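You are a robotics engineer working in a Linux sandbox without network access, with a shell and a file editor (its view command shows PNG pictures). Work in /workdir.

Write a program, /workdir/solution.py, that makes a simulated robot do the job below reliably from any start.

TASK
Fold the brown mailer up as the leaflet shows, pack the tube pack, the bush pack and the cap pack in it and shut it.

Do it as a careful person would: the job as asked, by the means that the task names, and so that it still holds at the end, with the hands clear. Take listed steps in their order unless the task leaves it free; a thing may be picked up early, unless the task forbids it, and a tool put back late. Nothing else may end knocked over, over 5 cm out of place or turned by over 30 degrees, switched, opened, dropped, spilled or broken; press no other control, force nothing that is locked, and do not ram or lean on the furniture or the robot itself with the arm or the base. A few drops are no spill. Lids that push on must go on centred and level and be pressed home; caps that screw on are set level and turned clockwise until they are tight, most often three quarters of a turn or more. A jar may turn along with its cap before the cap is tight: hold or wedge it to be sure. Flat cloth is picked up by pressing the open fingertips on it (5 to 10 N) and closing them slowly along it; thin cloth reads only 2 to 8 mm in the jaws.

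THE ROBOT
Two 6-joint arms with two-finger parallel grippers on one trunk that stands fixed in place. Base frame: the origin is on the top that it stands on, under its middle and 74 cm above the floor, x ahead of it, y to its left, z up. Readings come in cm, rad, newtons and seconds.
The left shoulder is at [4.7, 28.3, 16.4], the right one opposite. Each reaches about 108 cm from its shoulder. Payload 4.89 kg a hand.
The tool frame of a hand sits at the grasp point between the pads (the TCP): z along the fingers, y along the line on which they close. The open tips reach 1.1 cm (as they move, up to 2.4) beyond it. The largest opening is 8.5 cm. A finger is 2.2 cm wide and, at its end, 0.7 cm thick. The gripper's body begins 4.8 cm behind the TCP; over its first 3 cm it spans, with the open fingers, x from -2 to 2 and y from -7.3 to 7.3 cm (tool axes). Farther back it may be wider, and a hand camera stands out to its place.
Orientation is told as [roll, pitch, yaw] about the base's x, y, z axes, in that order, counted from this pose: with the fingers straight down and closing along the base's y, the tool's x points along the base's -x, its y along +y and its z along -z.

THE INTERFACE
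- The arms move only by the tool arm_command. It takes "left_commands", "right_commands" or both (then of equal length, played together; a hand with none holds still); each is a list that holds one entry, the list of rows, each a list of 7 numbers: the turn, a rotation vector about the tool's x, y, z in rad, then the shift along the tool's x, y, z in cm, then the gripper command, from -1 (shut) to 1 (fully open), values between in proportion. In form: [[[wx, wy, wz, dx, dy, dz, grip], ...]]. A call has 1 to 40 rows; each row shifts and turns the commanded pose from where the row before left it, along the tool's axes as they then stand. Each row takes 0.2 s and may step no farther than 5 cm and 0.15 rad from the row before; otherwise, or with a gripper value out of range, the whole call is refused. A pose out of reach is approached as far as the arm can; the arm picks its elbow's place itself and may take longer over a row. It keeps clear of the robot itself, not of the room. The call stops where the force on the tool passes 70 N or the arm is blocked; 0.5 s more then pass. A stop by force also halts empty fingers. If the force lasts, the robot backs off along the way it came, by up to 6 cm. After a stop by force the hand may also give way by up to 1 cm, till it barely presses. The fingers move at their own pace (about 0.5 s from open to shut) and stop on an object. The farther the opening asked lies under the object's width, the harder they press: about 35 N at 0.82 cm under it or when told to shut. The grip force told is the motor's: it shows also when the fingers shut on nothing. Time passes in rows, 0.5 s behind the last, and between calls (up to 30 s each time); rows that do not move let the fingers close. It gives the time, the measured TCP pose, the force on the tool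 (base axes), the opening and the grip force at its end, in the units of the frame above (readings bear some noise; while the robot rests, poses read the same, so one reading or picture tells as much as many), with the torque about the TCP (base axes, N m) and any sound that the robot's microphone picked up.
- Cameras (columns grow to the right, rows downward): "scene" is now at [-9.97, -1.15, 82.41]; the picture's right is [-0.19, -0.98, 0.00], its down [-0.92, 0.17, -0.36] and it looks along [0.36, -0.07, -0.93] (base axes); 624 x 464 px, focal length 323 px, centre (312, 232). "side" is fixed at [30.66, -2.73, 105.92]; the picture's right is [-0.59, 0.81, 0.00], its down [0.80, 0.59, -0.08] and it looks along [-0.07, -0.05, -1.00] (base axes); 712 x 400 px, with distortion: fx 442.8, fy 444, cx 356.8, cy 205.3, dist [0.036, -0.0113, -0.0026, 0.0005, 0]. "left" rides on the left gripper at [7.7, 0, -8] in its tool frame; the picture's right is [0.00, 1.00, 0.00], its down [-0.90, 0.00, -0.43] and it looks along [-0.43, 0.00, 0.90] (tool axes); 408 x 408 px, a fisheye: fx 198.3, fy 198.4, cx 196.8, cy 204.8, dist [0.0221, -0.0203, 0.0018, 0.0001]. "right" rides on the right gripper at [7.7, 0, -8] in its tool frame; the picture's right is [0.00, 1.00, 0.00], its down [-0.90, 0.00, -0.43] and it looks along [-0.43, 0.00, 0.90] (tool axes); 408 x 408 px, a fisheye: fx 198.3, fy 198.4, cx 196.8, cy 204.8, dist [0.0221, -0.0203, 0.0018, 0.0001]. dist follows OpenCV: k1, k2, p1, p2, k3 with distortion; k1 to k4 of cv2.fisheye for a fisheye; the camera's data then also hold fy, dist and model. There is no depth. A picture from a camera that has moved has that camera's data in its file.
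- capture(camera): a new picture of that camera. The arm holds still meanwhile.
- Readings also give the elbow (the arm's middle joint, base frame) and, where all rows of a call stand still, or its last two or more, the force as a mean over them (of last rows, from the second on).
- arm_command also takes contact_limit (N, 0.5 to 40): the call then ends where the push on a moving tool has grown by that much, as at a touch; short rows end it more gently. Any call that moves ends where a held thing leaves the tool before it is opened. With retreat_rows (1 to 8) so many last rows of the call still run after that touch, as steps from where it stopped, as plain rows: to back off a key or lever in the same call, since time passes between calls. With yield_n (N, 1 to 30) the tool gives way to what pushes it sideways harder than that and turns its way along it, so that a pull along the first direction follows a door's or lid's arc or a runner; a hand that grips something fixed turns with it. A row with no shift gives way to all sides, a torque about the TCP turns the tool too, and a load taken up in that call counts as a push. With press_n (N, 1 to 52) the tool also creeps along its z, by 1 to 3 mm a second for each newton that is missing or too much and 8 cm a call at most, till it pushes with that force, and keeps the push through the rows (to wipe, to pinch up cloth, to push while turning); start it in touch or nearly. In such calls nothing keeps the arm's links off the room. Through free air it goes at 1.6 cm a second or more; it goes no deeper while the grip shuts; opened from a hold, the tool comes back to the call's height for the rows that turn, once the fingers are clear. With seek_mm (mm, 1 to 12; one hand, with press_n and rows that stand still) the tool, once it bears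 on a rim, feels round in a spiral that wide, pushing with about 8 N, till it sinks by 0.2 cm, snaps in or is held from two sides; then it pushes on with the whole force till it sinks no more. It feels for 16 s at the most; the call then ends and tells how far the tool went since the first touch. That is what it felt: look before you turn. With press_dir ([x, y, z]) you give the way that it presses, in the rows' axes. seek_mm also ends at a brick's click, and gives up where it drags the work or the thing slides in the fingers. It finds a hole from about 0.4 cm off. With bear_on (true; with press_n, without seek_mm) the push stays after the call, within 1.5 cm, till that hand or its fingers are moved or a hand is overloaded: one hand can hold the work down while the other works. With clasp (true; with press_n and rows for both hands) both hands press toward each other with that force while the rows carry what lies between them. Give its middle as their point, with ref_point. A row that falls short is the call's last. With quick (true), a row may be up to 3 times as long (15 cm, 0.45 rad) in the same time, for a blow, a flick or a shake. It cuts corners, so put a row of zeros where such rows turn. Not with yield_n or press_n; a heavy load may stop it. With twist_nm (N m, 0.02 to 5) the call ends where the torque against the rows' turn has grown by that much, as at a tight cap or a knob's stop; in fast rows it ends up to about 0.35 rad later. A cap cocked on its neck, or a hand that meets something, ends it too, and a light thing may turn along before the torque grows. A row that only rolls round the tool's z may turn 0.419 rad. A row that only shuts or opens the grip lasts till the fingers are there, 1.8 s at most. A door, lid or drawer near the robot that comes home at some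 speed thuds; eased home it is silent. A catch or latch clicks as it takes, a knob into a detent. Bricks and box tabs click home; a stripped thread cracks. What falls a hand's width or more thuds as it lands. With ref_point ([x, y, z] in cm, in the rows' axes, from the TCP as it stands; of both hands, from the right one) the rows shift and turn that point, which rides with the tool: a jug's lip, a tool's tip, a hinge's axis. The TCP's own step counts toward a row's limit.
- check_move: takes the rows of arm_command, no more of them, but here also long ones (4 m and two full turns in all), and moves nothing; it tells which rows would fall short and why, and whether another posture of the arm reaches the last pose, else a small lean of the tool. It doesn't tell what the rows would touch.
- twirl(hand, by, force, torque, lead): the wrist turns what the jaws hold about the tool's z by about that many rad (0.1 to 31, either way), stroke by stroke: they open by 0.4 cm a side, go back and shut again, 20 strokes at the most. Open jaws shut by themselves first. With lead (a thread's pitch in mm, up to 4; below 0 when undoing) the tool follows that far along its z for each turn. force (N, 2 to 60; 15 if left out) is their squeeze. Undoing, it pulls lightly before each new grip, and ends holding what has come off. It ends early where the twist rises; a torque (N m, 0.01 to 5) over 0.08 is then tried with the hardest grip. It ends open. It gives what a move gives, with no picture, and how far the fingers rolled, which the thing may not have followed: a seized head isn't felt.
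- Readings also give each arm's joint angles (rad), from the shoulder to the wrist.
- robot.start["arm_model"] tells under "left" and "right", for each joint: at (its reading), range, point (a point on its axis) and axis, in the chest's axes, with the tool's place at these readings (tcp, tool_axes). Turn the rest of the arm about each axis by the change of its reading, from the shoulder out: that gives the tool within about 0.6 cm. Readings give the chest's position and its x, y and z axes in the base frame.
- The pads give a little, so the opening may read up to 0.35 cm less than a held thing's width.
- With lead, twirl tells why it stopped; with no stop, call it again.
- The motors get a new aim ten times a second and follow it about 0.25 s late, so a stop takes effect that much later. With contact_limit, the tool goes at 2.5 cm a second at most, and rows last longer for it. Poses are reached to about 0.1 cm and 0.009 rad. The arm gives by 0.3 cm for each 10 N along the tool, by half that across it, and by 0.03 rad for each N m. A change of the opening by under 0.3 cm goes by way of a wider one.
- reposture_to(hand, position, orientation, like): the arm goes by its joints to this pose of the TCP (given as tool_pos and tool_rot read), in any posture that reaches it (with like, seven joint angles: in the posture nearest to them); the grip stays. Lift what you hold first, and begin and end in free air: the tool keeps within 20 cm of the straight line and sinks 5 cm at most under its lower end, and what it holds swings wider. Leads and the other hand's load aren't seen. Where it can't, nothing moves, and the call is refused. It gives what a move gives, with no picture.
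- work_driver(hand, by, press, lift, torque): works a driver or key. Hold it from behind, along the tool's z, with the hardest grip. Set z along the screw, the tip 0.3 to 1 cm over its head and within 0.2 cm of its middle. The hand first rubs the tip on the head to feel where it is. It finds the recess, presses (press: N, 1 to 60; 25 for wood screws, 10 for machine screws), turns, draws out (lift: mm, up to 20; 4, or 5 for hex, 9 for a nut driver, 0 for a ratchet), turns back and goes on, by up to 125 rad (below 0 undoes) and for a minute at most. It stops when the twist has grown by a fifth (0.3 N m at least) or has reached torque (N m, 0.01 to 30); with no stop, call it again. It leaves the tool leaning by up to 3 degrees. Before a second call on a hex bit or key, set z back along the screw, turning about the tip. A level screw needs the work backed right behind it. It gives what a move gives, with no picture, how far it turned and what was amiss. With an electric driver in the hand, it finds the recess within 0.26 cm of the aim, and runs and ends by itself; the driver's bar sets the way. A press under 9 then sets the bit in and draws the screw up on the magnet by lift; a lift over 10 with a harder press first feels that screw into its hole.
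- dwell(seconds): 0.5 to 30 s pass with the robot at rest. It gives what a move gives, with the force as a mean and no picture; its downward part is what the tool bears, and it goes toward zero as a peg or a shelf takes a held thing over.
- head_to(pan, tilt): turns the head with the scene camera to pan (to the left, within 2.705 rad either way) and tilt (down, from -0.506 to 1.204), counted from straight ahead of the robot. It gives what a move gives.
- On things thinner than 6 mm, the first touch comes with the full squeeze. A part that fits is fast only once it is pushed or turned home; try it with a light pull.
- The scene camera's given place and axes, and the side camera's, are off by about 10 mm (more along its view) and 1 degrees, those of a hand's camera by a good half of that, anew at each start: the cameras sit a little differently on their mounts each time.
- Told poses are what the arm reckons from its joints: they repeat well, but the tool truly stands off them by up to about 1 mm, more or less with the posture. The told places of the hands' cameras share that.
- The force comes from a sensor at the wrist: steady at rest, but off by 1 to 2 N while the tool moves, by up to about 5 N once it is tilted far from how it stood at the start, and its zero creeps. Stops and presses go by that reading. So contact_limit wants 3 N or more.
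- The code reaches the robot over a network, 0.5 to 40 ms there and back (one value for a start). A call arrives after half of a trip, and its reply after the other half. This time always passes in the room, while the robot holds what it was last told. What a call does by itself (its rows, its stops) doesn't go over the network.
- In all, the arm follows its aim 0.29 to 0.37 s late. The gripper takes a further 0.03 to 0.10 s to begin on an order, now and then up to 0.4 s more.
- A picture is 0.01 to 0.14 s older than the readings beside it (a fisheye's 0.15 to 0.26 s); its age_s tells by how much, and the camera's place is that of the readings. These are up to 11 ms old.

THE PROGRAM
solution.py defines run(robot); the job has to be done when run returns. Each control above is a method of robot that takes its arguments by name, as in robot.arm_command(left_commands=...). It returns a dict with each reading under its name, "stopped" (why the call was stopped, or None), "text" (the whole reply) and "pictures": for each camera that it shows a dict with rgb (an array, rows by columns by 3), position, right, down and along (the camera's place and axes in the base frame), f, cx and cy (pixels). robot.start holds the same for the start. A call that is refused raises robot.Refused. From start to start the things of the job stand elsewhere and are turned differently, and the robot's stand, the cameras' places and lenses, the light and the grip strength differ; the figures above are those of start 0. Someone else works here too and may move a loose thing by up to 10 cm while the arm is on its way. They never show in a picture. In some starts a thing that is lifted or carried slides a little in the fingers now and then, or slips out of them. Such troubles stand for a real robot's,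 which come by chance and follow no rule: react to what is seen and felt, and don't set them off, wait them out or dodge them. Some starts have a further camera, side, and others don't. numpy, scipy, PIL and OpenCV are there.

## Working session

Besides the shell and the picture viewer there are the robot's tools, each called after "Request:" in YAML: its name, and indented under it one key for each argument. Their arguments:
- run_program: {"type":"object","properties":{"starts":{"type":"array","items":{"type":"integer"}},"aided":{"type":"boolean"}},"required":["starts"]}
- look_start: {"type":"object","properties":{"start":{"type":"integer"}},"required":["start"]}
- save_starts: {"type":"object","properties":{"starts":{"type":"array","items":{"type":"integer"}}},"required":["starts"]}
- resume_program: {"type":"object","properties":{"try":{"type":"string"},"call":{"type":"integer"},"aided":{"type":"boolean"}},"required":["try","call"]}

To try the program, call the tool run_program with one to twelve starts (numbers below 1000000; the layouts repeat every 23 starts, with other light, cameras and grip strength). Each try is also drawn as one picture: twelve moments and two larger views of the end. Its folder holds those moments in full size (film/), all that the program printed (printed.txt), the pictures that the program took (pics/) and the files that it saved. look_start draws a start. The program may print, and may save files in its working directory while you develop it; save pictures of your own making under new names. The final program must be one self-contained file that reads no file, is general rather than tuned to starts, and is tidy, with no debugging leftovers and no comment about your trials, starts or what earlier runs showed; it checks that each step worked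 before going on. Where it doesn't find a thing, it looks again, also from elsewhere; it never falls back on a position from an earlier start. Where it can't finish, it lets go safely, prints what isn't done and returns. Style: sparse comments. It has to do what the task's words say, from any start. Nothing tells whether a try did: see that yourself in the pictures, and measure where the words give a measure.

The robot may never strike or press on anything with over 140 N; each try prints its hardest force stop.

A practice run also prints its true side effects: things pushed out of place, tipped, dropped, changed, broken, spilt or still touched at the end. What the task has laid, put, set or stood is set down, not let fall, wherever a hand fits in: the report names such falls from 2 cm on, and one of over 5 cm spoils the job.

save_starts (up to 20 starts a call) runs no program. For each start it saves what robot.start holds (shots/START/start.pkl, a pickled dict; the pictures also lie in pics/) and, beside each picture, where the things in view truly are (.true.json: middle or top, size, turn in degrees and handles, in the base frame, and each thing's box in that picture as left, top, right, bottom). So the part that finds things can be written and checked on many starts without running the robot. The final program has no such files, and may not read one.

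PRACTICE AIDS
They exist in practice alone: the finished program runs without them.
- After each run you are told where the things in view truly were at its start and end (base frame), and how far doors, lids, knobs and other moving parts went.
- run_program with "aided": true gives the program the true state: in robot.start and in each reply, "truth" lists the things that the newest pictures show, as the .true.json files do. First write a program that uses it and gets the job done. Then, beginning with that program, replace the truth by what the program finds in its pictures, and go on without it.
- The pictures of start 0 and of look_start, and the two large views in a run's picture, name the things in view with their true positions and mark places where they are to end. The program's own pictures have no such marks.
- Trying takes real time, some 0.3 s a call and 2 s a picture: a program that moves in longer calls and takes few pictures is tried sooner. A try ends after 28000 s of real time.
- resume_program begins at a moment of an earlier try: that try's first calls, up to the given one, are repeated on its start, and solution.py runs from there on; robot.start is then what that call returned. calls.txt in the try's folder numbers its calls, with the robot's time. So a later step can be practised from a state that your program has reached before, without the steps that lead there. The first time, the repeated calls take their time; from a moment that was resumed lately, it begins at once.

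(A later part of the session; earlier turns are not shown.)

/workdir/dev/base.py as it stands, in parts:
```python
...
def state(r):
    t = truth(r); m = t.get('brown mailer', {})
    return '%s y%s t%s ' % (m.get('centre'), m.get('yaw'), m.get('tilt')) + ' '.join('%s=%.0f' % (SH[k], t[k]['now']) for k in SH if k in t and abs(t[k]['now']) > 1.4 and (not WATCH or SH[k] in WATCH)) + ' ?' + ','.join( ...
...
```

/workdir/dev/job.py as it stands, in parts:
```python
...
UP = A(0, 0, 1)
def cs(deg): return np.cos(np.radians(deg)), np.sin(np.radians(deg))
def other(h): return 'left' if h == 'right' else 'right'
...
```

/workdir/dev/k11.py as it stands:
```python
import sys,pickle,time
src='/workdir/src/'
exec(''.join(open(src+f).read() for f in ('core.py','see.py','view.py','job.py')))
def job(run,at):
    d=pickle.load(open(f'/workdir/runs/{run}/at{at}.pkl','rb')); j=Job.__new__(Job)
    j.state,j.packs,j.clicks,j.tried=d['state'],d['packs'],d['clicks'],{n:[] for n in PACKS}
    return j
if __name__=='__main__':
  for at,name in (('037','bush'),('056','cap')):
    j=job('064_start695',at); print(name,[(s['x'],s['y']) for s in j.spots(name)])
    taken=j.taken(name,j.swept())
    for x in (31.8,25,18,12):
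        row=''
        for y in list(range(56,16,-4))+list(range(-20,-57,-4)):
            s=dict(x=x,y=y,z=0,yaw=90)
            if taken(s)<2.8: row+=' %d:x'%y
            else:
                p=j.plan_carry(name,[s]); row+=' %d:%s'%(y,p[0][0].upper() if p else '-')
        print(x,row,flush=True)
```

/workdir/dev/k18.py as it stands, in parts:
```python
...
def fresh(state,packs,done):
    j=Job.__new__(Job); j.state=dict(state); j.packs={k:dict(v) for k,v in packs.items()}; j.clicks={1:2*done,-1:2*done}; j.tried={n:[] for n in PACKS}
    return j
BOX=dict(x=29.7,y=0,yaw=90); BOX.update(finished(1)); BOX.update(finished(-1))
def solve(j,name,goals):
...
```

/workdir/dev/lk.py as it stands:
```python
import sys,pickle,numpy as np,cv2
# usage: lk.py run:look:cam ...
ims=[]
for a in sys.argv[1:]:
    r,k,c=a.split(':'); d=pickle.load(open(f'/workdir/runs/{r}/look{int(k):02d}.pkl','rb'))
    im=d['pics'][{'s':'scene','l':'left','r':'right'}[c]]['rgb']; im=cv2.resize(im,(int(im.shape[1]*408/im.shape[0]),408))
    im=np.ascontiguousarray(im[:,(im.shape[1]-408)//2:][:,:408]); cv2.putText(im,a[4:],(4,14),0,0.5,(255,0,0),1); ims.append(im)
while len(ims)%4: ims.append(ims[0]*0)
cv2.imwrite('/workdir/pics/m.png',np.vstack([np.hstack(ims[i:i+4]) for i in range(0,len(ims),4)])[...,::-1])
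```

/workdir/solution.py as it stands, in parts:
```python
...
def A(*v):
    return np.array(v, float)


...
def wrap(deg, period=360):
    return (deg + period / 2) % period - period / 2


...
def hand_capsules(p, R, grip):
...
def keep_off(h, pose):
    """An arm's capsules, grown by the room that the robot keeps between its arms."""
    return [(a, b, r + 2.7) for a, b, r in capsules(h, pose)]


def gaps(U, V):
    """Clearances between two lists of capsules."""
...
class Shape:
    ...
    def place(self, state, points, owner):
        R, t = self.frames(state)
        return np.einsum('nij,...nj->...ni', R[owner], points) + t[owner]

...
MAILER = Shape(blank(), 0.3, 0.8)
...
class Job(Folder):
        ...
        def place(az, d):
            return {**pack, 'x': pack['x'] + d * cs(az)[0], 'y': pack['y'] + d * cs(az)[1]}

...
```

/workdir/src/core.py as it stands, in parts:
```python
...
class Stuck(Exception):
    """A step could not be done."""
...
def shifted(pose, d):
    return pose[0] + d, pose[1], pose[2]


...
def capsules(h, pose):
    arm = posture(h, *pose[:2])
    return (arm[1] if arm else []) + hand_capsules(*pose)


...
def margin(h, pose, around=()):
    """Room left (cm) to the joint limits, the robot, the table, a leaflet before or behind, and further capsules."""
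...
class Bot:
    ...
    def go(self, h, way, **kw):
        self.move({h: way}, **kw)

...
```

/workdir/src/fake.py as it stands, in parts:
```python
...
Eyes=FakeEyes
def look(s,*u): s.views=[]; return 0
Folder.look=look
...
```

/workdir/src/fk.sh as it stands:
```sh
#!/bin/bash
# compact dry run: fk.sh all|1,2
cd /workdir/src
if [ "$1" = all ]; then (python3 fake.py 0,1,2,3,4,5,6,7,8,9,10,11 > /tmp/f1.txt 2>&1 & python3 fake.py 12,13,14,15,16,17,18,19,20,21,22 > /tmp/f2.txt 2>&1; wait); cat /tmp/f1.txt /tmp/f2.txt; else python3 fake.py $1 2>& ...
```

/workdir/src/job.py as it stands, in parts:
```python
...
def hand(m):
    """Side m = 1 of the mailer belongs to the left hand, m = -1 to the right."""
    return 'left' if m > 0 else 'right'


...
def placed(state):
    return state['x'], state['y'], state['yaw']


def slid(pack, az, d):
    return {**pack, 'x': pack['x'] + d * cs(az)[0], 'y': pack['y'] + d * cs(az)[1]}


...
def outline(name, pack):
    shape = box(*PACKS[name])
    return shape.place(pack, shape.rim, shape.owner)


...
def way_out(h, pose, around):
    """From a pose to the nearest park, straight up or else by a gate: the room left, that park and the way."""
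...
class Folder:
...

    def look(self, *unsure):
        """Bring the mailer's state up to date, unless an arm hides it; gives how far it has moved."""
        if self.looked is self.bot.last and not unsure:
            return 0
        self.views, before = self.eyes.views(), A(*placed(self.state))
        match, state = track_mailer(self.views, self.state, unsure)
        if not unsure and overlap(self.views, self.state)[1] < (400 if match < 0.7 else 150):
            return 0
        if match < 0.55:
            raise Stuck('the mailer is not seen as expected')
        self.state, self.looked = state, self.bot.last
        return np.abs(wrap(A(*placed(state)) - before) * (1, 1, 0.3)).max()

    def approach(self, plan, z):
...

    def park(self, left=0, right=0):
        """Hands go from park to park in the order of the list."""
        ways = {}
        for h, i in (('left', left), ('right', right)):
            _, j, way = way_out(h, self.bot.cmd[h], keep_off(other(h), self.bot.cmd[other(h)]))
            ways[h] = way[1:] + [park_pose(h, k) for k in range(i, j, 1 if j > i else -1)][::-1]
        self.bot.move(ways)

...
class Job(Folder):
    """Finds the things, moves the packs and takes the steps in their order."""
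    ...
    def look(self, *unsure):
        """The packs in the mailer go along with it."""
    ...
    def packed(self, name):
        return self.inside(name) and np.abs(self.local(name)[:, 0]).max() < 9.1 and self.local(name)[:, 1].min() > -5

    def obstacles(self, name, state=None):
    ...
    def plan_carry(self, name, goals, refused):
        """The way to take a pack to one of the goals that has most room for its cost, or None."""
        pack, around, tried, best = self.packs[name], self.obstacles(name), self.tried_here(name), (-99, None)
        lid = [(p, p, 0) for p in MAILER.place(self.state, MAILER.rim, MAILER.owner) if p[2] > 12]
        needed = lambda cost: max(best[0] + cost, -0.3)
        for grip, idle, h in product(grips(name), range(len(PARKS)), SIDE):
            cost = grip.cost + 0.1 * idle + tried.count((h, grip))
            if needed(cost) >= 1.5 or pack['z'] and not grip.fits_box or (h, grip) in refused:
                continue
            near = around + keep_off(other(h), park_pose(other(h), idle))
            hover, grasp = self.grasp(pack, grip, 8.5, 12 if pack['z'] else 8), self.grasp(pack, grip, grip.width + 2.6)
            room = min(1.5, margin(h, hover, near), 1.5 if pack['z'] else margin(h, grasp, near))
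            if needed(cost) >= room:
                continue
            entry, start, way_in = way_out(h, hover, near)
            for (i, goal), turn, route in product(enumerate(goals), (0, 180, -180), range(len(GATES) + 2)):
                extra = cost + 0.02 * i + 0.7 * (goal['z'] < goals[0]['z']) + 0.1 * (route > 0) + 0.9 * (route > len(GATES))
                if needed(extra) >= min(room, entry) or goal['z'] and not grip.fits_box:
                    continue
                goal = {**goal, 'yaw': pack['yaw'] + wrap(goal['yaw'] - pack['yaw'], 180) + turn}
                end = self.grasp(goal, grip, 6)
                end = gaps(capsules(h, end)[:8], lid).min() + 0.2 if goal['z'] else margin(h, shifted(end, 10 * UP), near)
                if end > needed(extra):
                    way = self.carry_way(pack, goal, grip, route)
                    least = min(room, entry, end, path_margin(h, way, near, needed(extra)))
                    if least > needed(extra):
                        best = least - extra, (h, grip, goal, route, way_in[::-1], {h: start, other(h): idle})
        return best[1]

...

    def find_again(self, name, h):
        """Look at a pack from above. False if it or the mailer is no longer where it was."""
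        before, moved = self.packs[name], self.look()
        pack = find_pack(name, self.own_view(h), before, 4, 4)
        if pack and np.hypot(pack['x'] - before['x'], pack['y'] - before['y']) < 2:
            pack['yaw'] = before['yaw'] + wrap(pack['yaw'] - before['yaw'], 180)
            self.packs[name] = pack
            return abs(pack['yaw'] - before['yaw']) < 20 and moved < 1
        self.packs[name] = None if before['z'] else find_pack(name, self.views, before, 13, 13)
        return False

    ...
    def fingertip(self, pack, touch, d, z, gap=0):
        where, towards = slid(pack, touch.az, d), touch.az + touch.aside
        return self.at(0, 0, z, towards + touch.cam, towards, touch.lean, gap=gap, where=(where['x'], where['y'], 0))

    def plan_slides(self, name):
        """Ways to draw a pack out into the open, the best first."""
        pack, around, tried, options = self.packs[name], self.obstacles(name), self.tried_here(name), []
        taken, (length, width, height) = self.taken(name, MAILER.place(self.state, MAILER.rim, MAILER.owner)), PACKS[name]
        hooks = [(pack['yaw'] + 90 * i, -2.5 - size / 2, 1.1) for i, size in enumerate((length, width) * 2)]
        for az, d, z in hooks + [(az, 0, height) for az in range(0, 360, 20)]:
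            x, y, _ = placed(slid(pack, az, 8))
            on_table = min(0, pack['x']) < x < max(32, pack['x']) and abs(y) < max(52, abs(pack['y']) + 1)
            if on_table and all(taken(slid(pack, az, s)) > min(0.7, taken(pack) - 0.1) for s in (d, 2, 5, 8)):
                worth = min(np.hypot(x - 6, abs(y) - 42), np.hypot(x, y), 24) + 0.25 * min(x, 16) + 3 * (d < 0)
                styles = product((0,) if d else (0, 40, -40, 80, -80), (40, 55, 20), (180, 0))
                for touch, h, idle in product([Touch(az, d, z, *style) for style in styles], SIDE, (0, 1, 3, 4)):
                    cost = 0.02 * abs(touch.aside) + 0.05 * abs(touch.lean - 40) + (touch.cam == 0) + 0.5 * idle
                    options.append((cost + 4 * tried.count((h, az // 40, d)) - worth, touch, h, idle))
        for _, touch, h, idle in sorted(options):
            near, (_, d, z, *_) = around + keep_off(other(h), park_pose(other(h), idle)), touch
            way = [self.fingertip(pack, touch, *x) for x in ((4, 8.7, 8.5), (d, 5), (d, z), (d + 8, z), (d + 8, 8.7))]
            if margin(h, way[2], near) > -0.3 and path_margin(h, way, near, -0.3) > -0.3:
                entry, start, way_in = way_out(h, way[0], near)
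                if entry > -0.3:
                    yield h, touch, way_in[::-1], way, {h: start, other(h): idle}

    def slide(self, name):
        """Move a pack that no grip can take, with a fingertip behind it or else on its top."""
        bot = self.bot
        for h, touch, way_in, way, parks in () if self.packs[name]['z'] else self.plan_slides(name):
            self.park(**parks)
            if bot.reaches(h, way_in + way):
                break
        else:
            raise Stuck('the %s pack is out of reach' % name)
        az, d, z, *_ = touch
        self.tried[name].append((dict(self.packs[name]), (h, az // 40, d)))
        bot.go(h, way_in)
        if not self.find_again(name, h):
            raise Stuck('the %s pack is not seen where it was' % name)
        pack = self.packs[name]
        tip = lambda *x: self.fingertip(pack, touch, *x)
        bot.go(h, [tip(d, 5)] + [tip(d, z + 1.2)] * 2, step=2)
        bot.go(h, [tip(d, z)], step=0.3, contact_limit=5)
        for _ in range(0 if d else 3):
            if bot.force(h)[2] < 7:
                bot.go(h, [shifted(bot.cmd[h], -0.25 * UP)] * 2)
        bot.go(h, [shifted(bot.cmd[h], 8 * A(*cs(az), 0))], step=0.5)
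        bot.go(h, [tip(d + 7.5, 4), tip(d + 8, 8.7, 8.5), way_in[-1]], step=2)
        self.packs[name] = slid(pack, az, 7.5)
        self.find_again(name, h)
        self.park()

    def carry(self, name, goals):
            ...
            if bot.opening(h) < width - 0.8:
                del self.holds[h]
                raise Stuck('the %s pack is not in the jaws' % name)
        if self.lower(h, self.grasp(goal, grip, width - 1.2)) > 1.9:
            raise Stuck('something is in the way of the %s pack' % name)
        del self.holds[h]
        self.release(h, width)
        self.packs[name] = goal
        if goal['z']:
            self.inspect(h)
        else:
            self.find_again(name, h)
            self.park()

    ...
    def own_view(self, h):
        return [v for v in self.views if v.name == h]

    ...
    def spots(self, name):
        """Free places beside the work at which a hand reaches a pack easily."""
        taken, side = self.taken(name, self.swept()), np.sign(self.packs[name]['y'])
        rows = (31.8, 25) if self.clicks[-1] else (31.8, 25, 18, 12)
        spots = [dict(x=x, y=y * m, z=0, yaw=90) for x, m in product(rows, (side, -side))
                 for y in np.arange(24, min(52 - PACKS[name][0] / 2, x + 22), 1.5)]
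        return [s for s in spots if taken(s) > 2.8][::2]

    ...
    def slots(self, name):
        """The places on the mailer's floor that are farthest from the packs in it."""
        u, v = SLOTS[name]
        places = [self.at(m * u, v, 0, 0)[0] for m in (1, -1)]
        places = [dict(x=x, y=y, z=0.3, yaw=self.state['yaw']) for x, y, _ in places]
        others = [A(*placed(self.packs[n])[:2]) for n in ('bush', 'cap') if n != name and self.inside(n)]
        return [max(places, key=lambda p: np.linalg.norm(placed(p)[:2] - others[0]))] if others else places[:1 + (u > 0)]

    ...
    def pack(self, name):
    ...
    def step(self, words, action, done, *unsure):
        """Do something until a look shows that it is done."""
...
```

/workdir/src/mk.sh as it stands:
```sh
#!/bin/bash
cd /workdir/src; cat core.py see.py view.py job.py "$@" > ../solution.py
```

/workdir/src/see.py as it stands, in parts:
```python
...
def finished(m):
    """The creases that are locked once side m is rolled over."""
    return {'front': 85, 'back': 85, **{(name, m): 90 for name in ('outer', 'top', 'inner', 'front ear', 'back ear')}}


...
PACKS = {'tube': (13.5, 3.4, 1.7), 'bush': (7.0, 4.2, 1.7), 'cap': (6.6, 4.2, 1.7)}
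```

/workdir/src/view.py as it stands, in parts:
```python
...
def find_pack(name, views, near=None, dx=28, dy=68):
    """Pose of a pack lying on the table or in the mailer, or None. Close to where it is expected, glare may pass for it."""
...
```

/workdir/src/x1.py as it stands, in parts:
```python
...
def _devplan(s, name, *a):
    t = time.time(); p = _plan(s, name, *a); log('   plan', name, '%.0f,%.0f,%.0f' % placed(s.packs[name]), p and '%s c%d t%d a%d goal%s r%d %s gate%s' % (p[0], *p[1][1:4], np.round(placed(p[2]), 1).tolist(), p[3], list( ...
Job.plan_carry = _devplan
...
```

```bash
cd /workdir; cat > dev/k19.py <<'E'
exec(open('/workdir/dev/k18.py').read().split("if __name__")[0])
name=sys.argv[1]; rng=np.random.default_rng(5); sgn=-1 if name=='tube' else 1
for x in (-9,-5,-1,3,7,11,15):
    row=''
    for y in range(5,60,4):
        for _ in range(20):
            p=dict(x=x,y=sgn*y,yaw=rng.uniform(0,180),z=0); O=outline(name,p)
            if np.hypot(O[:,0]-6,abs(O[:,1])-42).min()>7 and np.hypot(O[:,0],O[:,1]).min()>5.5 and np.hypot(x-6,y-42)>7: break
        else: row+='   . '; continue
        j=fresh(BOX,{m:(p if m==name else dict(x=26,y=0,yaw=90,z=0.3)) for m in PACKS},1)
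        ok,out=solve(j,name,lambda:j.slots(name)+j.spots(name))
        row+=' %2d%s'%(y,('-' if not ok else out.split('(')[-1][0])+str(out.count('slide') or ' '))
    print('%3d'%x,row,flush=True)
E
(timeout 570 python3 dev/k19.py cap > /tmp/a1.txt 2>&1 & timeout 570 python3 dev/k19.py tube > /tmp/a2.txt 2>&1; wait); cat /tmp/a1.txt /tmp/a2.txt
```

```text
Traceback (most recent call last):
  File "/workdir/dev/k19.py", line 1, in <module>
    exec(open('/workdir/dev/k18.py').read().split("if __name__")[0])
    ~~~~^^^^^^^^^^^^^^^^^^^^^^^^^^^^^^^^^^^^^^^^^^^^^^^^^^^^^^^^^^^^
  File "<string>", line 1
    exec(open('/workdir/dev/k11.py').read().split("
                                                  ^
SyntaxError: unterminated string literal (detected at line 1)
Traceback (most recent call last):
  File "/workdir/dev/k19.py", line 1, in <module>
    exec(open('/workdir/dev/k18.py').read().split("if __name__")[0])
    ~~~~^^^^^^^^^^^^^^^^^^^^^^^^^^^^^^^^^^^^^^^^^^^^^^^^^^^^^^^^^^^^
  File "<string>", line 1
    exec(open('/workdir/dev/k11.py').read().split("
                                                  ^
SyntaxError: unterminated string literal (detected at line 1)
```

```bash
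cd /workdir; sed -i '1s/.*/exec(open("\/workdir\/dev\/k18.py").read().rsplit("if __name__",1)[0])/' dev/k19.py; (timeout 570 python3 dev/k19.py cap > /tmp/a1.txt 2>&1 & timeout 570 python3 dev/k19.py tube > /tmp/a2.txt 2>&1; wait); cat /tmp/a1.txt /tmp/a2.txt
```

```text
 -9   5l1  9l  13l  17r  21r  25l  29r  33r  37r1 41r1 45l1 49l1 53l  57l 
 -5    .   9l  13l  17l  21l  25r  29r  33r  37r  41-  45-  49-  53l  57l 
 -1    .   9l  13l  17l  21l  25r  29r  33l    .    .    .  49-  53l  57l 
  3    .   9l  13l  17l  21r  25l  29l  33r    .    .    .    .  53l  57l 
  7   5l   9l  13l  17l  21l  25l  29l    .    .    .    .    .  53l1 57l 
 11   5l   9l  13l  17l  21l  25l  29l  33l1   .    .    .    .  53l  57l 
 15   5l   9l  13l  17l  21l  25l  29l  33l  37l    .  45-  49l  53l  57l 
 -9   5r1  9r  13r  17r  21l  25r  29r  33l  37l1 41l1 45l  49r1 53r  57r2
 -5    .   9r  13r  17r  21r  25r  29l  33l1 37l1 41-  45-  49-  53-1 57r 
 -1    .   9r  13r  17r  21l  25l  29r  33l    .    .    .  49-  53-  57r 
  3    .   9r  13r  17r  21r  25l  29r  33-    .    .    .    .  53r  57r 
  7   5r1  9r  13r  17r  21r  25r  29l  33-    .    .    .    .  53r1 57r 
 11   5r   9r  13r  17r  21r  25l  29l  33l1   .    .    .    .  53r1 57r 
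 15   5r1  9r  13r  17r  21r  25l  29r  33r  37l1 41-  45-  49r  53r  57r 
```

```bash
cd /workdir/src; python3 - <<'E'
s=open('job.py').read()
s=s.replace("hooks + [(az, 0, height) for az in range(0, 360, 20)]:","hooks + list(product(range(0, 360, 20), (0, 1), [height])):")
s=s.replace("+ 0.25 * min(x, 16) + 3 * (d < 0)","+ 0.25 * min(x, 16) - 2 * np.sign(d)")
s=s.replace("product((0,) if d else (0, 40,","product((0,) if d < 0 else (0, 40,")
s=s.replace("range(0 if d else 3)","range(0 if d < 0 else 3)")
open('job.py','w').write(s)
E
cd /workdir; cat > dev/k20.py <<'E'
exec(open("/workdir/dev/k18.py").read().rsplit("if __name__",1)[0])
name=sys.argv[1]; sgn=-1 if name=='tube' else 1
for phi in range(-150,91,20):
    r=7.1+PACKS[name][1]/2; p=dict(x=6+r*cs(phi)[0],y=sgn*(42+r*cs(phi)[1]),yaw=sgn*phi+90,z=0)
    j=fresh(BOX,{m:(p if m==name else dict(x=26,y=0,yaw=90,z=0.3)) for m in PACKS},1); t=time.time()
    print(name,phi,*solve(j,name,lambda:j.slots(name)+j.spots(name)),'%.0fs'%(time.time()-t),flush=True)
E
(timeout 570 python3 dev/k20.py cap > /tmp/a1.txt 2>&1 & timeout 570 python3 dev/k20.py tube > /tmp/a2.txt 2>&1; wait); cat /tmp/a1.txt /tmp/a2.txt
cd src; cat > x9.py <<'E'
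def main(robot):
    global JOB
    robot.things = {}; robot.seen = {}; JOB = j = Job(robot)
    j.state = dict(x=29.7, y=0.2, yaw=90); j.state.update(finished(1)); j.state.update(finished(-1)); j.clicks = {1: 2, -1: 2}
    j.packs = dict(tube=dict(x=25.7, y=0.2, yaw=90, z=0.3), bush=dict(x=30.6, y=4.6, yaw=90, z=0.3), cap=None)
    j.step('pack cap', lambda: j.pack('cap'), lambda: j.packed('cap'))
E
sed -i "s/p\[3\], list(p\[5\].values())/p[3], list(p[5].values())/" x1.py; ./mk.sh dev.py x1.py x9.py
```

```text
cap -150 False  6s
cap -130 False  7s
cap -110 True  carry(rS) 2s
cap -90 True  slide(l az280 d1 a0 l55 c180) carry(lS) 3s
cap -70 True  slide(l az320 d1 a0 l55 c180) carry(lS) 2s
cap -50 True  slide(l az320 d1 a0 l55 c180) carry(lS) 2s
cap -30 True  slide(l az320 d1 a0 l55 c180) carry(rS) 2s
cap -10 True  slide(r az340 d1 a0 l40 c180) carry(rS) 2s
cap 10 True  slide(l az0 d1 a0 l55 c180) carry(lS) 2s
cap 30 True  slide(l az20 d1 a0 l55 c180) carry(lS) 2s
cap 50 True  slide(l az20 d1 a0 l55 c180) carry(lS) 3s
cap 70 False  6s
cap 90 False  5s
tube -150 False  6s
tube -130 False  7s
tube -110 True  slide(r az100 d1 a40 l55 c180) carry(lB) 3s
tube -90 True  slide(r az80 d1 a0 l55 c180) carry(lB) 3s
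tube -70 True  slide(r az80 d1 a0 l55 c180) carry(lB) 5s
tube -50 True  slide(r az40 d1 a0 l55 c180) carry(lS) 3s
tube -30 True  slide(r az20 d1 a0 l55 c180) carry(rS) 2s
tube -10 True  slide(r az0 d1 a0 l55 c180) carry(lB) 2s
tube 10 True  slide(r az0 d1 a0 l55 c180) carry(lB) 3s
tube 30 True  slide(r az320 d1 a0 l55 c180) carry(lB) 2s
tube 50 True  slide(r az340 d1 a-40 l55 c180) carry(lB) 2s
tube 70 False  6s
tube 90 False  4s
```

Request:
resume_program:
  try: "073_start1020"
  call: 351
  aided: true

```text
start 1020: the program ran to its end; ended at 1168 s after 364 calls; force stops 0; side effects: none; picture: runs/076_start1020/film.png
truly, at the start (base frame, cm): brown mailer middle [19.0, 3.9, 0.2], turned 115.0 degrees; tube pack middle [22.8, -44.2, 0.9], turned 91.0 degrees; brown mailer inside top [18.6, 3.7, 0.3], turned 115.0 degrees; bush pack middle [26.5, 30.3, 0.9], turned -159.0 degrees; cap pack middle [14.6, 31.8, 0.9], turned 155.0 degrees; brown mailer left front ear middle [32.6, -3.6, 0.2], turned to -0.0 degrees (shut 90.0, open 0.0); brown mailer left inner wall middle [27.9, -14.8, 0.2], turned to 0.0 degrees (shut 90.0, open 0.0); brown mailer left wall top middle [26.4, -11.6, 0.2], turned to 0.0 degrees (shut 90.0, open 0.0); brown mailer left outer wall middle [24.8, -8.4, 0.2], turned to -0.0 degrees (shut 90.0, open 0.0); brown mailer front wall middle [27.2, 7.8, 0.2], turned to 0.0 degrees (shut 90.0, open 0.0)
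truly, at the end (base frame, cm): brown mailer middle [29.9, -0.1, 0.2], turned 90.0 degrees; tube pack middle [25.9, 0.0, 1.2], turned -90.0 degrees; brown mailer inside top [29.5, -0.1, 0.3], turned 90.0 degrees; bush pack middle [30.2, 4.8, 1.2], turned -86.0 degrees; cap pack middle [5.3, 31.4, 0.9], turned 151.0 degrees; brown mailer right lid wing middle [23.5, 11.5, 12.4], turned to 1.5 degrees (shut 90.0, open 0.0); brown mailer right back ear middle [26.4, 9.9, 3.4], turned to 89.5 degrees (shut 90.0, open 0.0); brown mailer left lid wing middle [23.5, -11.7, 12.4], turned to 0.3 degrees (shut 90.0, open 0.0); brown mailer right wall top middle [29.9, 9.9, 6.7], turned to 77.8 degrees (shut 90.0, open 0.0); brown mailer right outer wall middle [29.9, 10.3, 3.4], turned to 89.7 degrees (shut 90.0, open 0.0); brown mailer right inner wall middle [29.9, 9.6, 3.6], turned to 101.4 degrees (shut 90.0, open 0.0); brown mailer left wall top middle [29.9, -10.1, 6.7], turned to 88.1 degrees (shut 90.0, open 0.0); brown mailer lid middle [23.5, -0.1, 12.4], turned to 1.1 degrees (shut 90.0, open 0.0); brown mailer back wall middle [23.8, -0.1, 3.4], turned to 87.0 degrees (shut 90.0, open 0.0); brown mailer right front ear middle [33.5, 9.9, 3.5], turned to 89.5 degrees (shut 90.0, open 0.0); brown mailer tuck flap middle [23.2, -0.1, 21.0], turned to 0.7 degrees (shut 90.0, open 0.0)
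truly, parts that move: brown mailer left front ear turns from 90 (shut) to 0 (open) degrees: -0 at the start, -0 to 89.5 on the way, 89.5 at the end; brown mailer left inner wall turns from 90 (shut) to 0 (open) degrees: 0 at the start, 0 to 91.3 on the way, 91.3 at the end; brown mailer left wall top turns from 90 (shut) to 0 (open) degrees: 0 at the start, 0 to 88.6 on the way, 88.1 at the end; brown mailer left outer wall turns from 90 (shut) to 0 (open) degrees: -0 at the start, -0 to 89.5 on the way, 89.5 at the end; brown mailer front wall turns from 90 (shut) to 0 (open) degrees: 0 at the start, 0 to 84.2 on the way, 84.2 at the end; brown mailer right lid wing turns from 90 (shut) to 0 (open) degrees: 0.2 at the start, 0.2 to 1.5 on the way, 1.5 at the end; brown mailer left lid wing turns from 90 (shut) to 0 (open) degrees: 0.3 at the start, 0.3 to 0.3 on the way, 0.3 at the end; brown mailer right wall top turns from 90 (shut) to 0 (open) degrees: 84.3 at the start, 77.8 to 84.3 on the way, 77.8 at the end
```

```bash
cd /workdir; cp solution_073.py solution.py; F='^#[0-9]+ [a-z_]+\+[0-9]+( [lr]( op[0-9.]+)?)+ *$'; grep -v -E "$F" runs/076_start1020/log.txt | cut -c1-200 | awk '!s[$0]++' | head -90
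```

```text
== pack cap try 0 #0 t=590
#1 park+6 l r @29.7,0.2,89 BE+=90 O+=90 T+=84 I+=95 BE-=90 O-=90 T-=89 I-=91   
#2 inspect+3 l FR=84 BA=84   
#6 look 0 q0.82 err 0.13,0.29,-2.3   FE-=90 
   find tube 0 26.2,0.3,88 err 0.48,0.14,-0.5 z1.2
   find bush 0 31.1,4.8,90 err 0.48,0.24,0.0 z1.2
   find cap 0 None None
#7 park+6 l r FE+=90   
   find cap 1 None None
   find cap 2 5.4,32.4,152 err -0.10,0.50,0.5 z0.9
   plan cap 5,32,152 None 0.4s
   CHECK left hand would fall short: row 10 (row 10: the arm would meet the robot's body; short by 2.6 cm and 0.0 rad; another posture of the arm reaches the l
   CHECK left hand would fall short: row 10 (row 10: the arm would meet the robot's body; short by 1.6 cm and 0.0 rad; another posture of the arm reaches the l
#27 park+6 l r e0.2,0.0,-0.2   
#37 look 3 q0.73 err -1.06,1.39,3.5   
   find cap 3 5.9,32.2,153 err 0.40,0.30,2.0 z0.9
   STUCK the cap pack is not seen where it was
#43 look 4 q0.77 err -0.20,0.60,0.1   
== pack cap try 1 #43 t=647
   plan cap 6,32,153 None 0.4s
#50 look 5 q0.71 err -2.22,1.49,0.3   
   find cap 5 5.8,32.1,153 err 0.30,0.20,2.0 z0.9
#51 withdraw+5 l e0.1,-0.1,-0.2   
#56 look 6 q0.76 err -2.26,1.40,0.4 W+ 13/0  
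== pack cap try 2 #56 t=665
#62 look 7 q0.85 err -0.24,0.51,0.4   
#67 look 8 q0.84 err -0.19,0.57,-0.0   
#69 hold_wall+1 l op0.97 @29.8,0.8,89   
#70 square_up+10 l op0.97 @29.8,0.0,90   
#74 look 9 q0.86 err -0.31,0.53,0.4   
   plan cap 6,32,153 left c270 t45 a0 goal[31.8, 24.0, 270.0] r4 [0, 0] gate[3.0, 26.0] 5.0s
   CHECK left hand would fall short: row 9, 10, 11, 12, 13, 14, 15, 16, 17 (row 9: the arm would meet the robot's body; short by 2.8 cm and 0.0 rad; another po
   CHECK left hand would fall short: row 9, 10 (row 9: the arm would meet the robot's body; short by 0.4 cm and 0.0 rad; another posture of the arm reaches the
   CHECK left hand would fall short: row 11, 12 (row 11: the arm would meet the robot's body; short by 0.5 cm and 0.0 rad; another posture of the arm reaches t
   CHECK left hand would fall short: row 10, 11 (row 10: the arm would meet the robot's body; short by 1.7 cm and 0.0 rad; another posture of the arm reaches t
   CHECK left hand would fall short: row 10, 11, 12 (row 10: the arm would meet the robot's body; short by 4.2 cm and 0.0 rad; another posture of the arm reach
   CHECK left hand would fall short: row 9, 10 (row 9: the arm would meet the robot's body; short by 1.7 cm and 0.0 rad; another posture of the arm reaches the
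   CHECK left hand would fall short: row 9, 10 (row 9: the arm would meet the robot's body; short by 0.5 cm and 0.0 rad; another posture of the arm reaches the
   CHECK left hand would fall short: row 9, 10, 11 (row 9: the arm would meet the robot's body; short by 4.2 cm and 0.0 rad; another posture of the arm reaches
   CHECK left hand would fall short: row 10, 11 (row 10: the arm would meet the robot's body; short by 1.3 cm and 0.0 rad; another posture of the arm reaches t
   CHECK left hand would fall short: row 11, 12, 13 (row 11: the arm would meet the robot's body; short by 3.0 cm and 0.0 rad; another posture of the arm reach
   CHECK left hand would fall short: row 10, 11 (row 10: the arm would meet the robot's body; short by 0.6 cm and 0.0 rad; another posture of the arm reaches t
#132 slide+11 l F1,-3,-1   
#136 look 10 q0.70 err -2.30,1.46,0.4   
   find cap 10 5.8,32.2,153 err 0.35,0.25,2.0 z0.9
#142 look 11 q0.74 err -2.33,1.42,0.4 W+ 14/0  
== pack cap try 3 #142 t=798
#148 look 12 q0.84 err -0.29,0.48,0.3   
#153 look 13 q0.84 err -0.28,0.55,0.1   
#155 hold_wall+1 l op0.97 @29.9,0.6,90 T+=81 I+=99   
   CHECK left hand would fall short: row 9, 10 (row 9: the arm would meet the robot's body; short by 1.3 cm and 0.0 rad; another posture of the arm reaches the
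   CHECK left hand would fall short: row 10, 11, 12 (row 10: the arm would meet the robot's body; short by 2.6 cm and 0.0 rad; another posture of the arm reach
   CHECK left hand would fall short: row 9, 10 (row 9: the arm would meet the robot's body; short by 0.7 cm and 0.0 rad; another posture of the arm reaches the
   MARGIN slide+11 left 26 28 -0.2 [ 8.2 29.2  9.5]
#229 look 14 q0.74 err -1.26,1.47,3.8 I+ 90/99  
   find cap 14 4.9,31.3,152 err -0.60,-0.65,0.5 z0.9
#235 look 15 q0.76 err -0.29,0.51,0.5 I+ 90/99  
== pack cap try 4 #235 t=962
   plan cap 5,31,152 left c270 t45 a0 goal[31.8, 24.0, 270.0] r4 [0, 0] gate[2.0, 25.0] 4.0s
   CHECK left hand would fall short: row 10, 11, 12, 13, 14, 15, 16, 17 (row 10: the arm would meet the robot's body; short by 13.9 cm and 0.0 rad; another pos
   plan cap 5,31,152 None 0.3s
   CHECK left hand would fall short: row 10, 11 (row 10: the arm would meet the robot's body; short by 0.7 cm and 0.0 rad; another posture of the arm reaches t
   CHECK left hand would fall short: row 10, 11 (row 10: the arm would meet the robot's body; short by 2.2 cm and 0.0 rad; another posture of the arm reaches t
#250 look 16 q0.73 err -1.54,1.00,7.9 I+ 90/99  
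   find cap 16 5.8,32.2,153 err 0.30,0.25,2.0 z0.9
#251 withdraw+5 l F0,-2,-2   
#256 look 17 q0.76 err -0.28,0.54,0.5 I+ 90/99  
== pack cap try 4 #256 t=991
   plan cap 6,32,153 left c270 t45 a0 goal[31.8, 24.0, 270.0] r4 [0, 0] gate[3.0, 26.0] 4.3s
   CHECK left hand would fall short: row 9, 10, 11, 12, 13, 14, 15, 16, 17 (row 9: the arm would meet the robot's body; short by 2.6 cm and 0.0 rad; another po
   plan cap 6,32,153 None 0.3s
   CHECK left hand would fall short: row 11, 12 (row 11: the arm would meet the robot's body; short by 0.4 cm and 0.0 rad; another posture of the arm reaches t
   MARGIN slide+11 left 26 27 0.3 [ 9.  28.9  9.5]
#283 slide+11 l F1,-3,-2   
#287 look 18 q0.74 err -1.65,1.06,8.4 I+ 90/99  
   find cap 18 5.0,31.3,152 err -0.50,-0.65,0.5 z0.9
   MARGIN withdraw+5 left 1 6 0.2 [ 8.9 28.9  9.6]
#293 look 19 q0.76 err -0.29,0.56,0.6 I+ 90/99  
== pack cap try 4 #293 t=1058
   plan cap 5,31,152 left c270 t45 a0 goal[31.8, 24.0, 270.0] r4 [0, 0] gate[2.0, 25.0] 4.2s
   CHECK left hand would fall short: row 9, 10 (row 9: the arm would meet the robot's body; short by 1.0 cm and 0.0 rad; another posture of the arm reaches the
   CHECK left hand would fall short: row 11 (row 11: the arm would meet the robot's body; short by 2.3 cm and 0.0 rad; another posture of the arm reaches the l
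   CHECK left hand would fall short: row 10 (row 10: the arm would meet the robot's body; short by 2.7 cm and 0.0 rad; another posture of the arm reaches the l
   MARGIN slide+11 left 25 28 0.3 [11.8 29.8  9.5]
#322 look 20 q0.71 err -0.14,1.37,1.6 I+ 90/99  
   find cap 20 4.9,31.3,152 err -0.60,-0.60,0.5 z0.9
   STOP stopped in row 4 (left hand): the force on the tool changed by as much as was asked; the c
#325 slide+20 l F-0,-1,7   
#326 slide+20 l e0.0,-0.0,0.5 F-1,1,20   
   MARGIN slide+21 left 16 17 0.1 [ 1.2 22.9  3.7]
```

```bash
cd /workdir; sed -n '/^#322/,$p' runs/076_start1020/log.txt | grep -v CHECK | cut -c1-200 | head -60; python3 dev/lk.py 076_start1020:20:left 076_start1020:21:left 076_start1020:22:left 076_start1020:23:left
```

```text
#322 look 20 q0.71 err -0.14,1.37,1.6 I+ 90/99  
   find cap 20 4.9,31.3,152 err -0.60,-0.60,0.5 z0.9
#323 slide+16 l   
   STOP stopped in row 4 (left hand): the force on the tool changed by as much as was asked; the c
#324 slide+17 l   
#325 slide+20 l F-0,-1,7   
#326 slide+20 l e0.0,-0.0,0.5 F-1,1,20   
   MARGIN slide+21 left 16 17 0.1 [ 1.2 22.9  3.7]
#327 slide+21 l   
   MARGIN slide+22 left 0 8 0.1 [ 1.2 22.9  3.7]
#328 slide+22 l F1,-3,-1   
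#332 look 21 q0.72 err -0.31,1.47,3.3 I+ 90/99  
   find cap 21 None None
   find cap 21 4.8,30.9,152 err -0.50,-0.55,0.5 z0.9
#333 park+6 l e-0.1,-0.1,0.2 r @36.3,-2.0,56   
#337 look 22 q0.74 err -0.22,0.54,1.0 I+ 90/100 W+ -9/2  
== pack cap try 4 #337 t=1124
#338 park+6 l r   
#339 square_up+4 l BA=87   
#343 look 23 q0.82 err -0.05,0.52,0.2 I+ 90/100  
#344 square_up+5 l   
#345 hold_wall+1 l op0.97 @36.6,-1.7,56   
#346 square_up+10 l op0.97 @29.9,-0.1,90   
#350 look 24 q0.87 err -0.18,0.52,0.3 I+ 90/101  
#351 withdraw+5 l T+=78   
   plan cap 5,31,152 left c270 t45 a0 goal[31.8, 24.0, 270.0] r4 [0, 0] gate[2.0, 25.0] 5.2s
#352 park+6 l r   
   plan cap 5,31,152 right c90 t-15 a0 goal[31.8, -25.5, 90.0] r4 [0, 3] gate[4.0, 29.0] 2.2s
#354 park+6 l e-0.2,0.0,-0.1 r   
   plan cap 5,31,152 None 0.3s
#356 park+6 l r   
#358 park+6 l r   
#360 slide+11 l   
#364 look 25 q0.74 err -0.71,0.65,4.2 I+ 90/101  
   find cap 25 5.7,31.6,150 err 0.40,0.20,-1.0 z0.9
   STUCK the cap pack is not seen where it was
   STUCK the cap pack is not seen where it was
  File "solution.py", line 1747, in main
    j.step('pack cap', lambda: j.pack('cap'), lambda: j.packed('cap'))
    ~~~~~~^^^^^^^^^^^^^^^^^^^^^^^^^^^^^^^^^^^^^^^^^^^^^^^^^^^^^^^^^^^^
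  File "solution.py", line 1735, in _devstep
    _step(s, words, act, done, *unsure)
    ~~~~~^^^^^^^^^^^^^^^^^^^^^^^^^^^^^^
  File "solution.py", line 1590, in step
    raise Stuck(why or 'it did not hold')
<run_path>.Stuck: the cap pack is not seen where it was

real 645Traceback (most recent call last):
  File "/workdir/dev/lk.py", line 6, in <module>
    im=d['pics'][{'s':'scene','l':'left','r':'right'}[c]]['rgb']; im=cv2.resize(im,(int(im.shape[1]*408/im.shape[0]),408))
                 ~~~~~~~~~~~~~~~~~~~~~~~~~~~~~~~~~~~~^^^
KeyError: 'left'
```

```bash
cd /workdir/src; python3 - <<'E'
s=open('job.py').read()
s=s.replace("hooks + list(product(range(0, 360, 20), (0, 1), [height])):","hooks + [(az, 0, height) for az in range(0, 360, 20)]:")
s=s.replace("+ 0.25 * min(x, 16) - 2 * np.sign(d)","+ 0.25 * min(x, 16) + 3 * (d < 0)")
s=s.replace("product((0,) if d < 0 else (0, 40,","product((0,) if d else (0, 40,")
s=s.replace("range(0 if d < 0 else 3)","range(0 if d else 3)")
s=s.replace("((4, 8.7, 8.5), (d, 5), (d, z), (d + 8, z), (d + 8, 8.7))]","((4, 8.7, 8.5), (d, 3.5), (d, z), (d + 8, z), (d + 8, 5))]")
s=s.replace("""        bot.go(h, way_in)
        if not self.find_again(name, h):
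            raise Stuck('the %s pack is not seen where it was' % name)
        pack = self.packs[name]
        tip = lambda *x: self.fingertip(pack, touch, *x)
        bot.go(h, [tip(d, 5)] + [tip(d, z + 1.2)] * 2, step=2)
""","""        bot.go(h, way_in)
        if not self.find_again(name, h, self.eyes.views()):
            raise Stuck('the %s pack is not seen where it was' % name)
        pack = self.packs[name]
        tip = lambda *x: self.fingertip(pack, touch, *x)
        bot.go(h, [tip(d, 3.5)] + [tip(d, z + 1.5)] * 2, step=2)
""")
s=s.replace("""[tip(d + 7.5, 4), tip(d + 8, 8.7, 8.5), way_in[-1]], step=2)
        self.packs[name] = slid(pack, az, 7.5)
        self.find_again(name, h)
""","""[tip(d + 7.5, 5), way_in[-1]], step=2)
        self.packs[name] = slid(pack, az, 7.5)
        self.find_again(name, h, self.eyes.views())
""")
s=s.replace("""    def find_again(self, name, h):
        \"\"\"Look at a pack from above. False if it or the mailer is no longer where it was.\"\"\"
        before, moved = self.packs[name], self.look()
        pack = find_pack(name, self.own_view(h), before, 4, 4)
""","""    def find_again(self, name, h, views):
        \"\"\"Find a pack under the hand. False if it is no longer where it was.\"\"\"
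        before = self.packs[name]
        pack = find_pack(name, own(h, views), before, 4, 4)
""")
s=s.replace("""            return abs(pack['yaw'] - before['yaw']) < 20 and moved < 1
        self.packs[name] = None if before['z'] else find_pack(name, self.views, before, 13, 13)
""","""            return abs(pack['yaw'] - before['yaw']) < 20
        self.packs[name] = None if before['z'] else find_pack(name, views, before, 13, 13)
""")
s=s.replace("""        bot.go(h, way_in)
        if not self.find_again(name, h):
            raise Stuck('the %s pack is not seen where it was' % name)
        pack, width""","""        bot.go(h, way_in)
        views = self.eyes.views()
        if not self.find_again(name, h, views):
            raise Stuck('the %s pack is not seen where it was' % name)
        pack, width""")
open('job.py','w').write(s)
E
grep -n "find_again\|own_view\|obstacles" job.py
```

```text
663:    def obstacles(self, name, state=None):
684:        pack, around, tried, best = self.packs[name], self.obstacles(name), self.tried_here(name), (-99, None)
730:    def find_again(self, name, h, views):
760:        pack, around, tried, options = self.packs[name], self.obstacles(name), self.tried_here(name), []
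792:        if not self.find_again(name, h, self.eyes.views()):
804:        self.find_again(name, h, self.eyes.views())
816:        if not self.find_again(name, h, views):
848:            self.find_again(name, h)
863:    def own_view(self, h):
922:            self.packs[name] = find_pack(name, self.own_view(h), {**self.state, 'z': 0.3}, 4.9, 7.7)
```

```bash
cd /workdir/src; python3 - <<'E'
s=open('job.py').read()
s=s.replace("""    def find_again(self, name, h, views):
        \"\"\"Find a pack under the hand. False if it is no longer where it was.\"\"\"
        before = self.packs[name]
        pack = find_pack(name, own(h, views), before, 4, 4)
""","""    def find_again(self, name, h):
        \"\"\"Look at a pack from above. False if it or the mailer, seen only roughly from here, is no longer where it was.\"\"\"
        before, moved = self.packs[name], self.look(least=3)
        pack = find_pack(name, self.own_view(h), before, 4, 4)
""")
s=s.replace("""            return abs(pack['yaw'] - before['yaw']) < 20
        self.packs[name] = None if before['z'] else find_pack(name, views, before, 13, 13)
""","""            return abs(pack['yaw'] - before['yaw']) < 20 and not moved
        self.packs[name] = None if before['z'] else find_pack(name, self.views, before, 13, 13)
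""")
s=s.replace("        views = self.eyes.views()\n        if not self.find_again(name, h, views):","        if not self.find_again(name, h):")
s=s.replace("self.find_again(name, h, self.eyes.views())","self.find_again(name, h)")
s=s.replace("""    def look(self, *unsure):
        \"\"\"Bring the mailer's state up to date, unless an arm hides it; gives how far it has moved.\"\"\"
""","""    def look(self, *unsure, least=0):
        \"\"\"Bring the mailer's state up to date, unless it is hidden or has moved under least; gives how far it has moved.\"\"\"
""")
s=s.replace("""        self.state, self.looked = state, self.bot.last
        return np.abs(wrap(A(*placed(state)) - before) * (1, 1, 0.3)).max()
""","""        moved = np.abs(wrap(A(*placed(state)) - before) * (1, 1, 0.3)).max()
        if moved < least:
            return 0
        self.state, self.looked = state, self.bot.last
        return moved
""")
s=s.replace("""    def look(self, *unsure):
        \"\"\"The packs in the mailer go along with it.\"\"\"
        moved = super().look(*unsure)
""","""    def look(self, *unsure, least=0):
        \"\"\"The packs in the mailer go along with it.\"\"\"
        moved = super().look(*unsure, least=least)
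""")
s=s.replace("""    def obstacles(self, name, state=None):
        P = MAILER.place(state or self.state, MAILER.fill[:, :3], MAILER.fill[:, 3].astype(int))
        found = [(p, p, 0.9) for p in P[P[:, 2] > 2]]
""","""    def obstacles(self, name):
        found = self.raised()
""")
s=s.replace("""    def park(self, left=0, right=0):
        \"\"\"Hands go from park to park in the order of the list.\"\"\"
        ways = {}
        for h, i in (('left', left), ('right', right)):
            _, j, way = way_out(h, self.bot.cmd[h], keep_off(other(h), self.bot.cmd[other(h)]))
""","""    def raised(self):
        \"\"\"Balls on the parts of the mailer that stand up from the table.\"\"\"
        P = MAILER.place(self.state, MAILER.fill[:, :3], MAILER.fill[:, 3].astype(int)) if self.state else []
        return [(p, p, 0.9) for p in P if p[2] > 2]

    def park(self, left=0, right=0):
        \"\"\"Hands go from park to park in the order of the list. One that is at the mailer leaves it straight up.\"\"\"
        ways, cmd, raised = {}, self.bot.cmd, self.raised()
        for h, i in (('left', left), ('right', right)):
            apart = raised and gaps(hand_capsules(*cmd[h]), raised).min() > 4
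            _, j, way = way_out(h, cmd[h], keep_off(other(h), cmd[other(h)]) + (raised if apart else []))
""")
open('job.py','w').write(s)
f=open('fake.py').read()
f=f.replace("def look(s,*u): s.views","def look(s,*u,**k): s.views")
open('fake.py','w').write(f)
E
./mk.sh dev.py x1.py; ./fk.sh all; cp ../solution_073.py ../solution.py
```

```text
 | 0: t=544 | 1: lift+7 right -0.3; t=500 | 2: t=539 | 3: t=519 | 4: t=517 | 5: t=563 | 6: t=531 | 7: t=533 | 8: t=569 | 9: t=619 | 10: lower+4 right -2.0; release+2 right -2.0; release+3 right -0.4; t=554 | 11: t=551 | 12: t=514 | 13: t=506 | 14: plan tube 20,-38,-66 None 0.6s; t=510 | 15: t=512 | 16: t=538 | 17: t=505 | 18: t=593 | 19: t=516 | 20: t=600 | 21: t=519 | 22: t=531 | 
```

```bash
cd /workdir/src; python3 - <<'E'
s=open('job.py').read()
s=s.replace("""                end = gaps(capsules(h, end)[:8], lid).min() + 0.2 if goal['z'] else margin(h, shifted(end, 10 * UP), near)
""","""                if goal['z']:
                    end = gaps(capsules(h, end)[:8], lid).min() + 0.2
                else:
                    end = min(margin(h, end), margin(h, shifted(end, 10 * UP), near))
""")
open('job.py','w').write(s)
E
./mk.sh dev.py x1.py; python3 fake.py 10,14 | grep -E "plan|MARGIN|time"; ./fk.sh all
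```

```text
   plan tube 0,-27,123 right c180 t15 a4 goal[29.8, -0.0, -90.0] r0 [0, 0] gate[-3.0, -22.0] 4.4s
   plan bush 21,31,-6 right c0 t-15 a0 goal[31.8, 30.0, -90.0] r0 [0, 1] gate[23.0, 31.0] 1.0s
   plan bush 32,30,-90 left c180 t15 a0 goal[30.6, 4.3, 90.0] r0 [0, 0] gate[32.0, 27.0] 0.5s
   plan cap 0,29,9 right c270 t0 a0 goal[31.8, 24.0, 90.0] r0 [0, 4] gate[33.0, 24.0] 7.6s
   plan cap 32,24,90 left c0 t15 a0 goal[30.6, -4.3, 90.0] r0 [0, 0] gate[32.0, 21.0] 1.0s
time 554
   plan tube 20,-38,-66 None 0.6s
   MARGIN slide+16 right 6 8 -0.2 [ 17.9 -39.4   4.4]
   MARGIN slide+17 right 2 6 -0.2 [ 17.9 -39.4   3.8]
   MARGIN slide+21 right 0 17 -0.2 [ 17.9 -39.4   2.9]
   plan tube 27,-35,-66 right c0 t-15 a4 goal[29.8, -0.0, -90.0] r0 [0, 0] gate[30.0, -41.0] 0.5s
   plan bush 34,34,-144 left c0 t15 a0 goal[30.6, 4.3, -90.0] r0 [0, 0] gate[36.0, 35.0] 0.6s
   plan cap 9,24,-53 left c180 t30 a0 goal[31.8, 36.0, -90.0] r0 [0, 0] gate[12.0, 20.0] 0.7s
   plan cap 32,36,-90 left c0 t-15 a0 goal[30.6, -4.3, -90.0] r0 [0, 0] gate[32.0, 33.0] 0.3s
time 511
 | 0: t=544 | 1: lift+7 right -0.3; t=500 | 2: t=539 | 3: t=519 | 4: t=521 | 5: t=563 | 6: t=531 | 7: t=533 | 8: t=569 | 9: t=619 | 10: t=554 | 11: t=549 | 12: t=516 | 13: t=510 | 14: plan tube 20,-38,-66 None 0.5s; t=511 | 15: t=515 | 16: t=555 | 17: t=505 | 18: t=609 | 19: t=516 | 20: t=603 | 21: t=520 | 22: t=531 | 
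```

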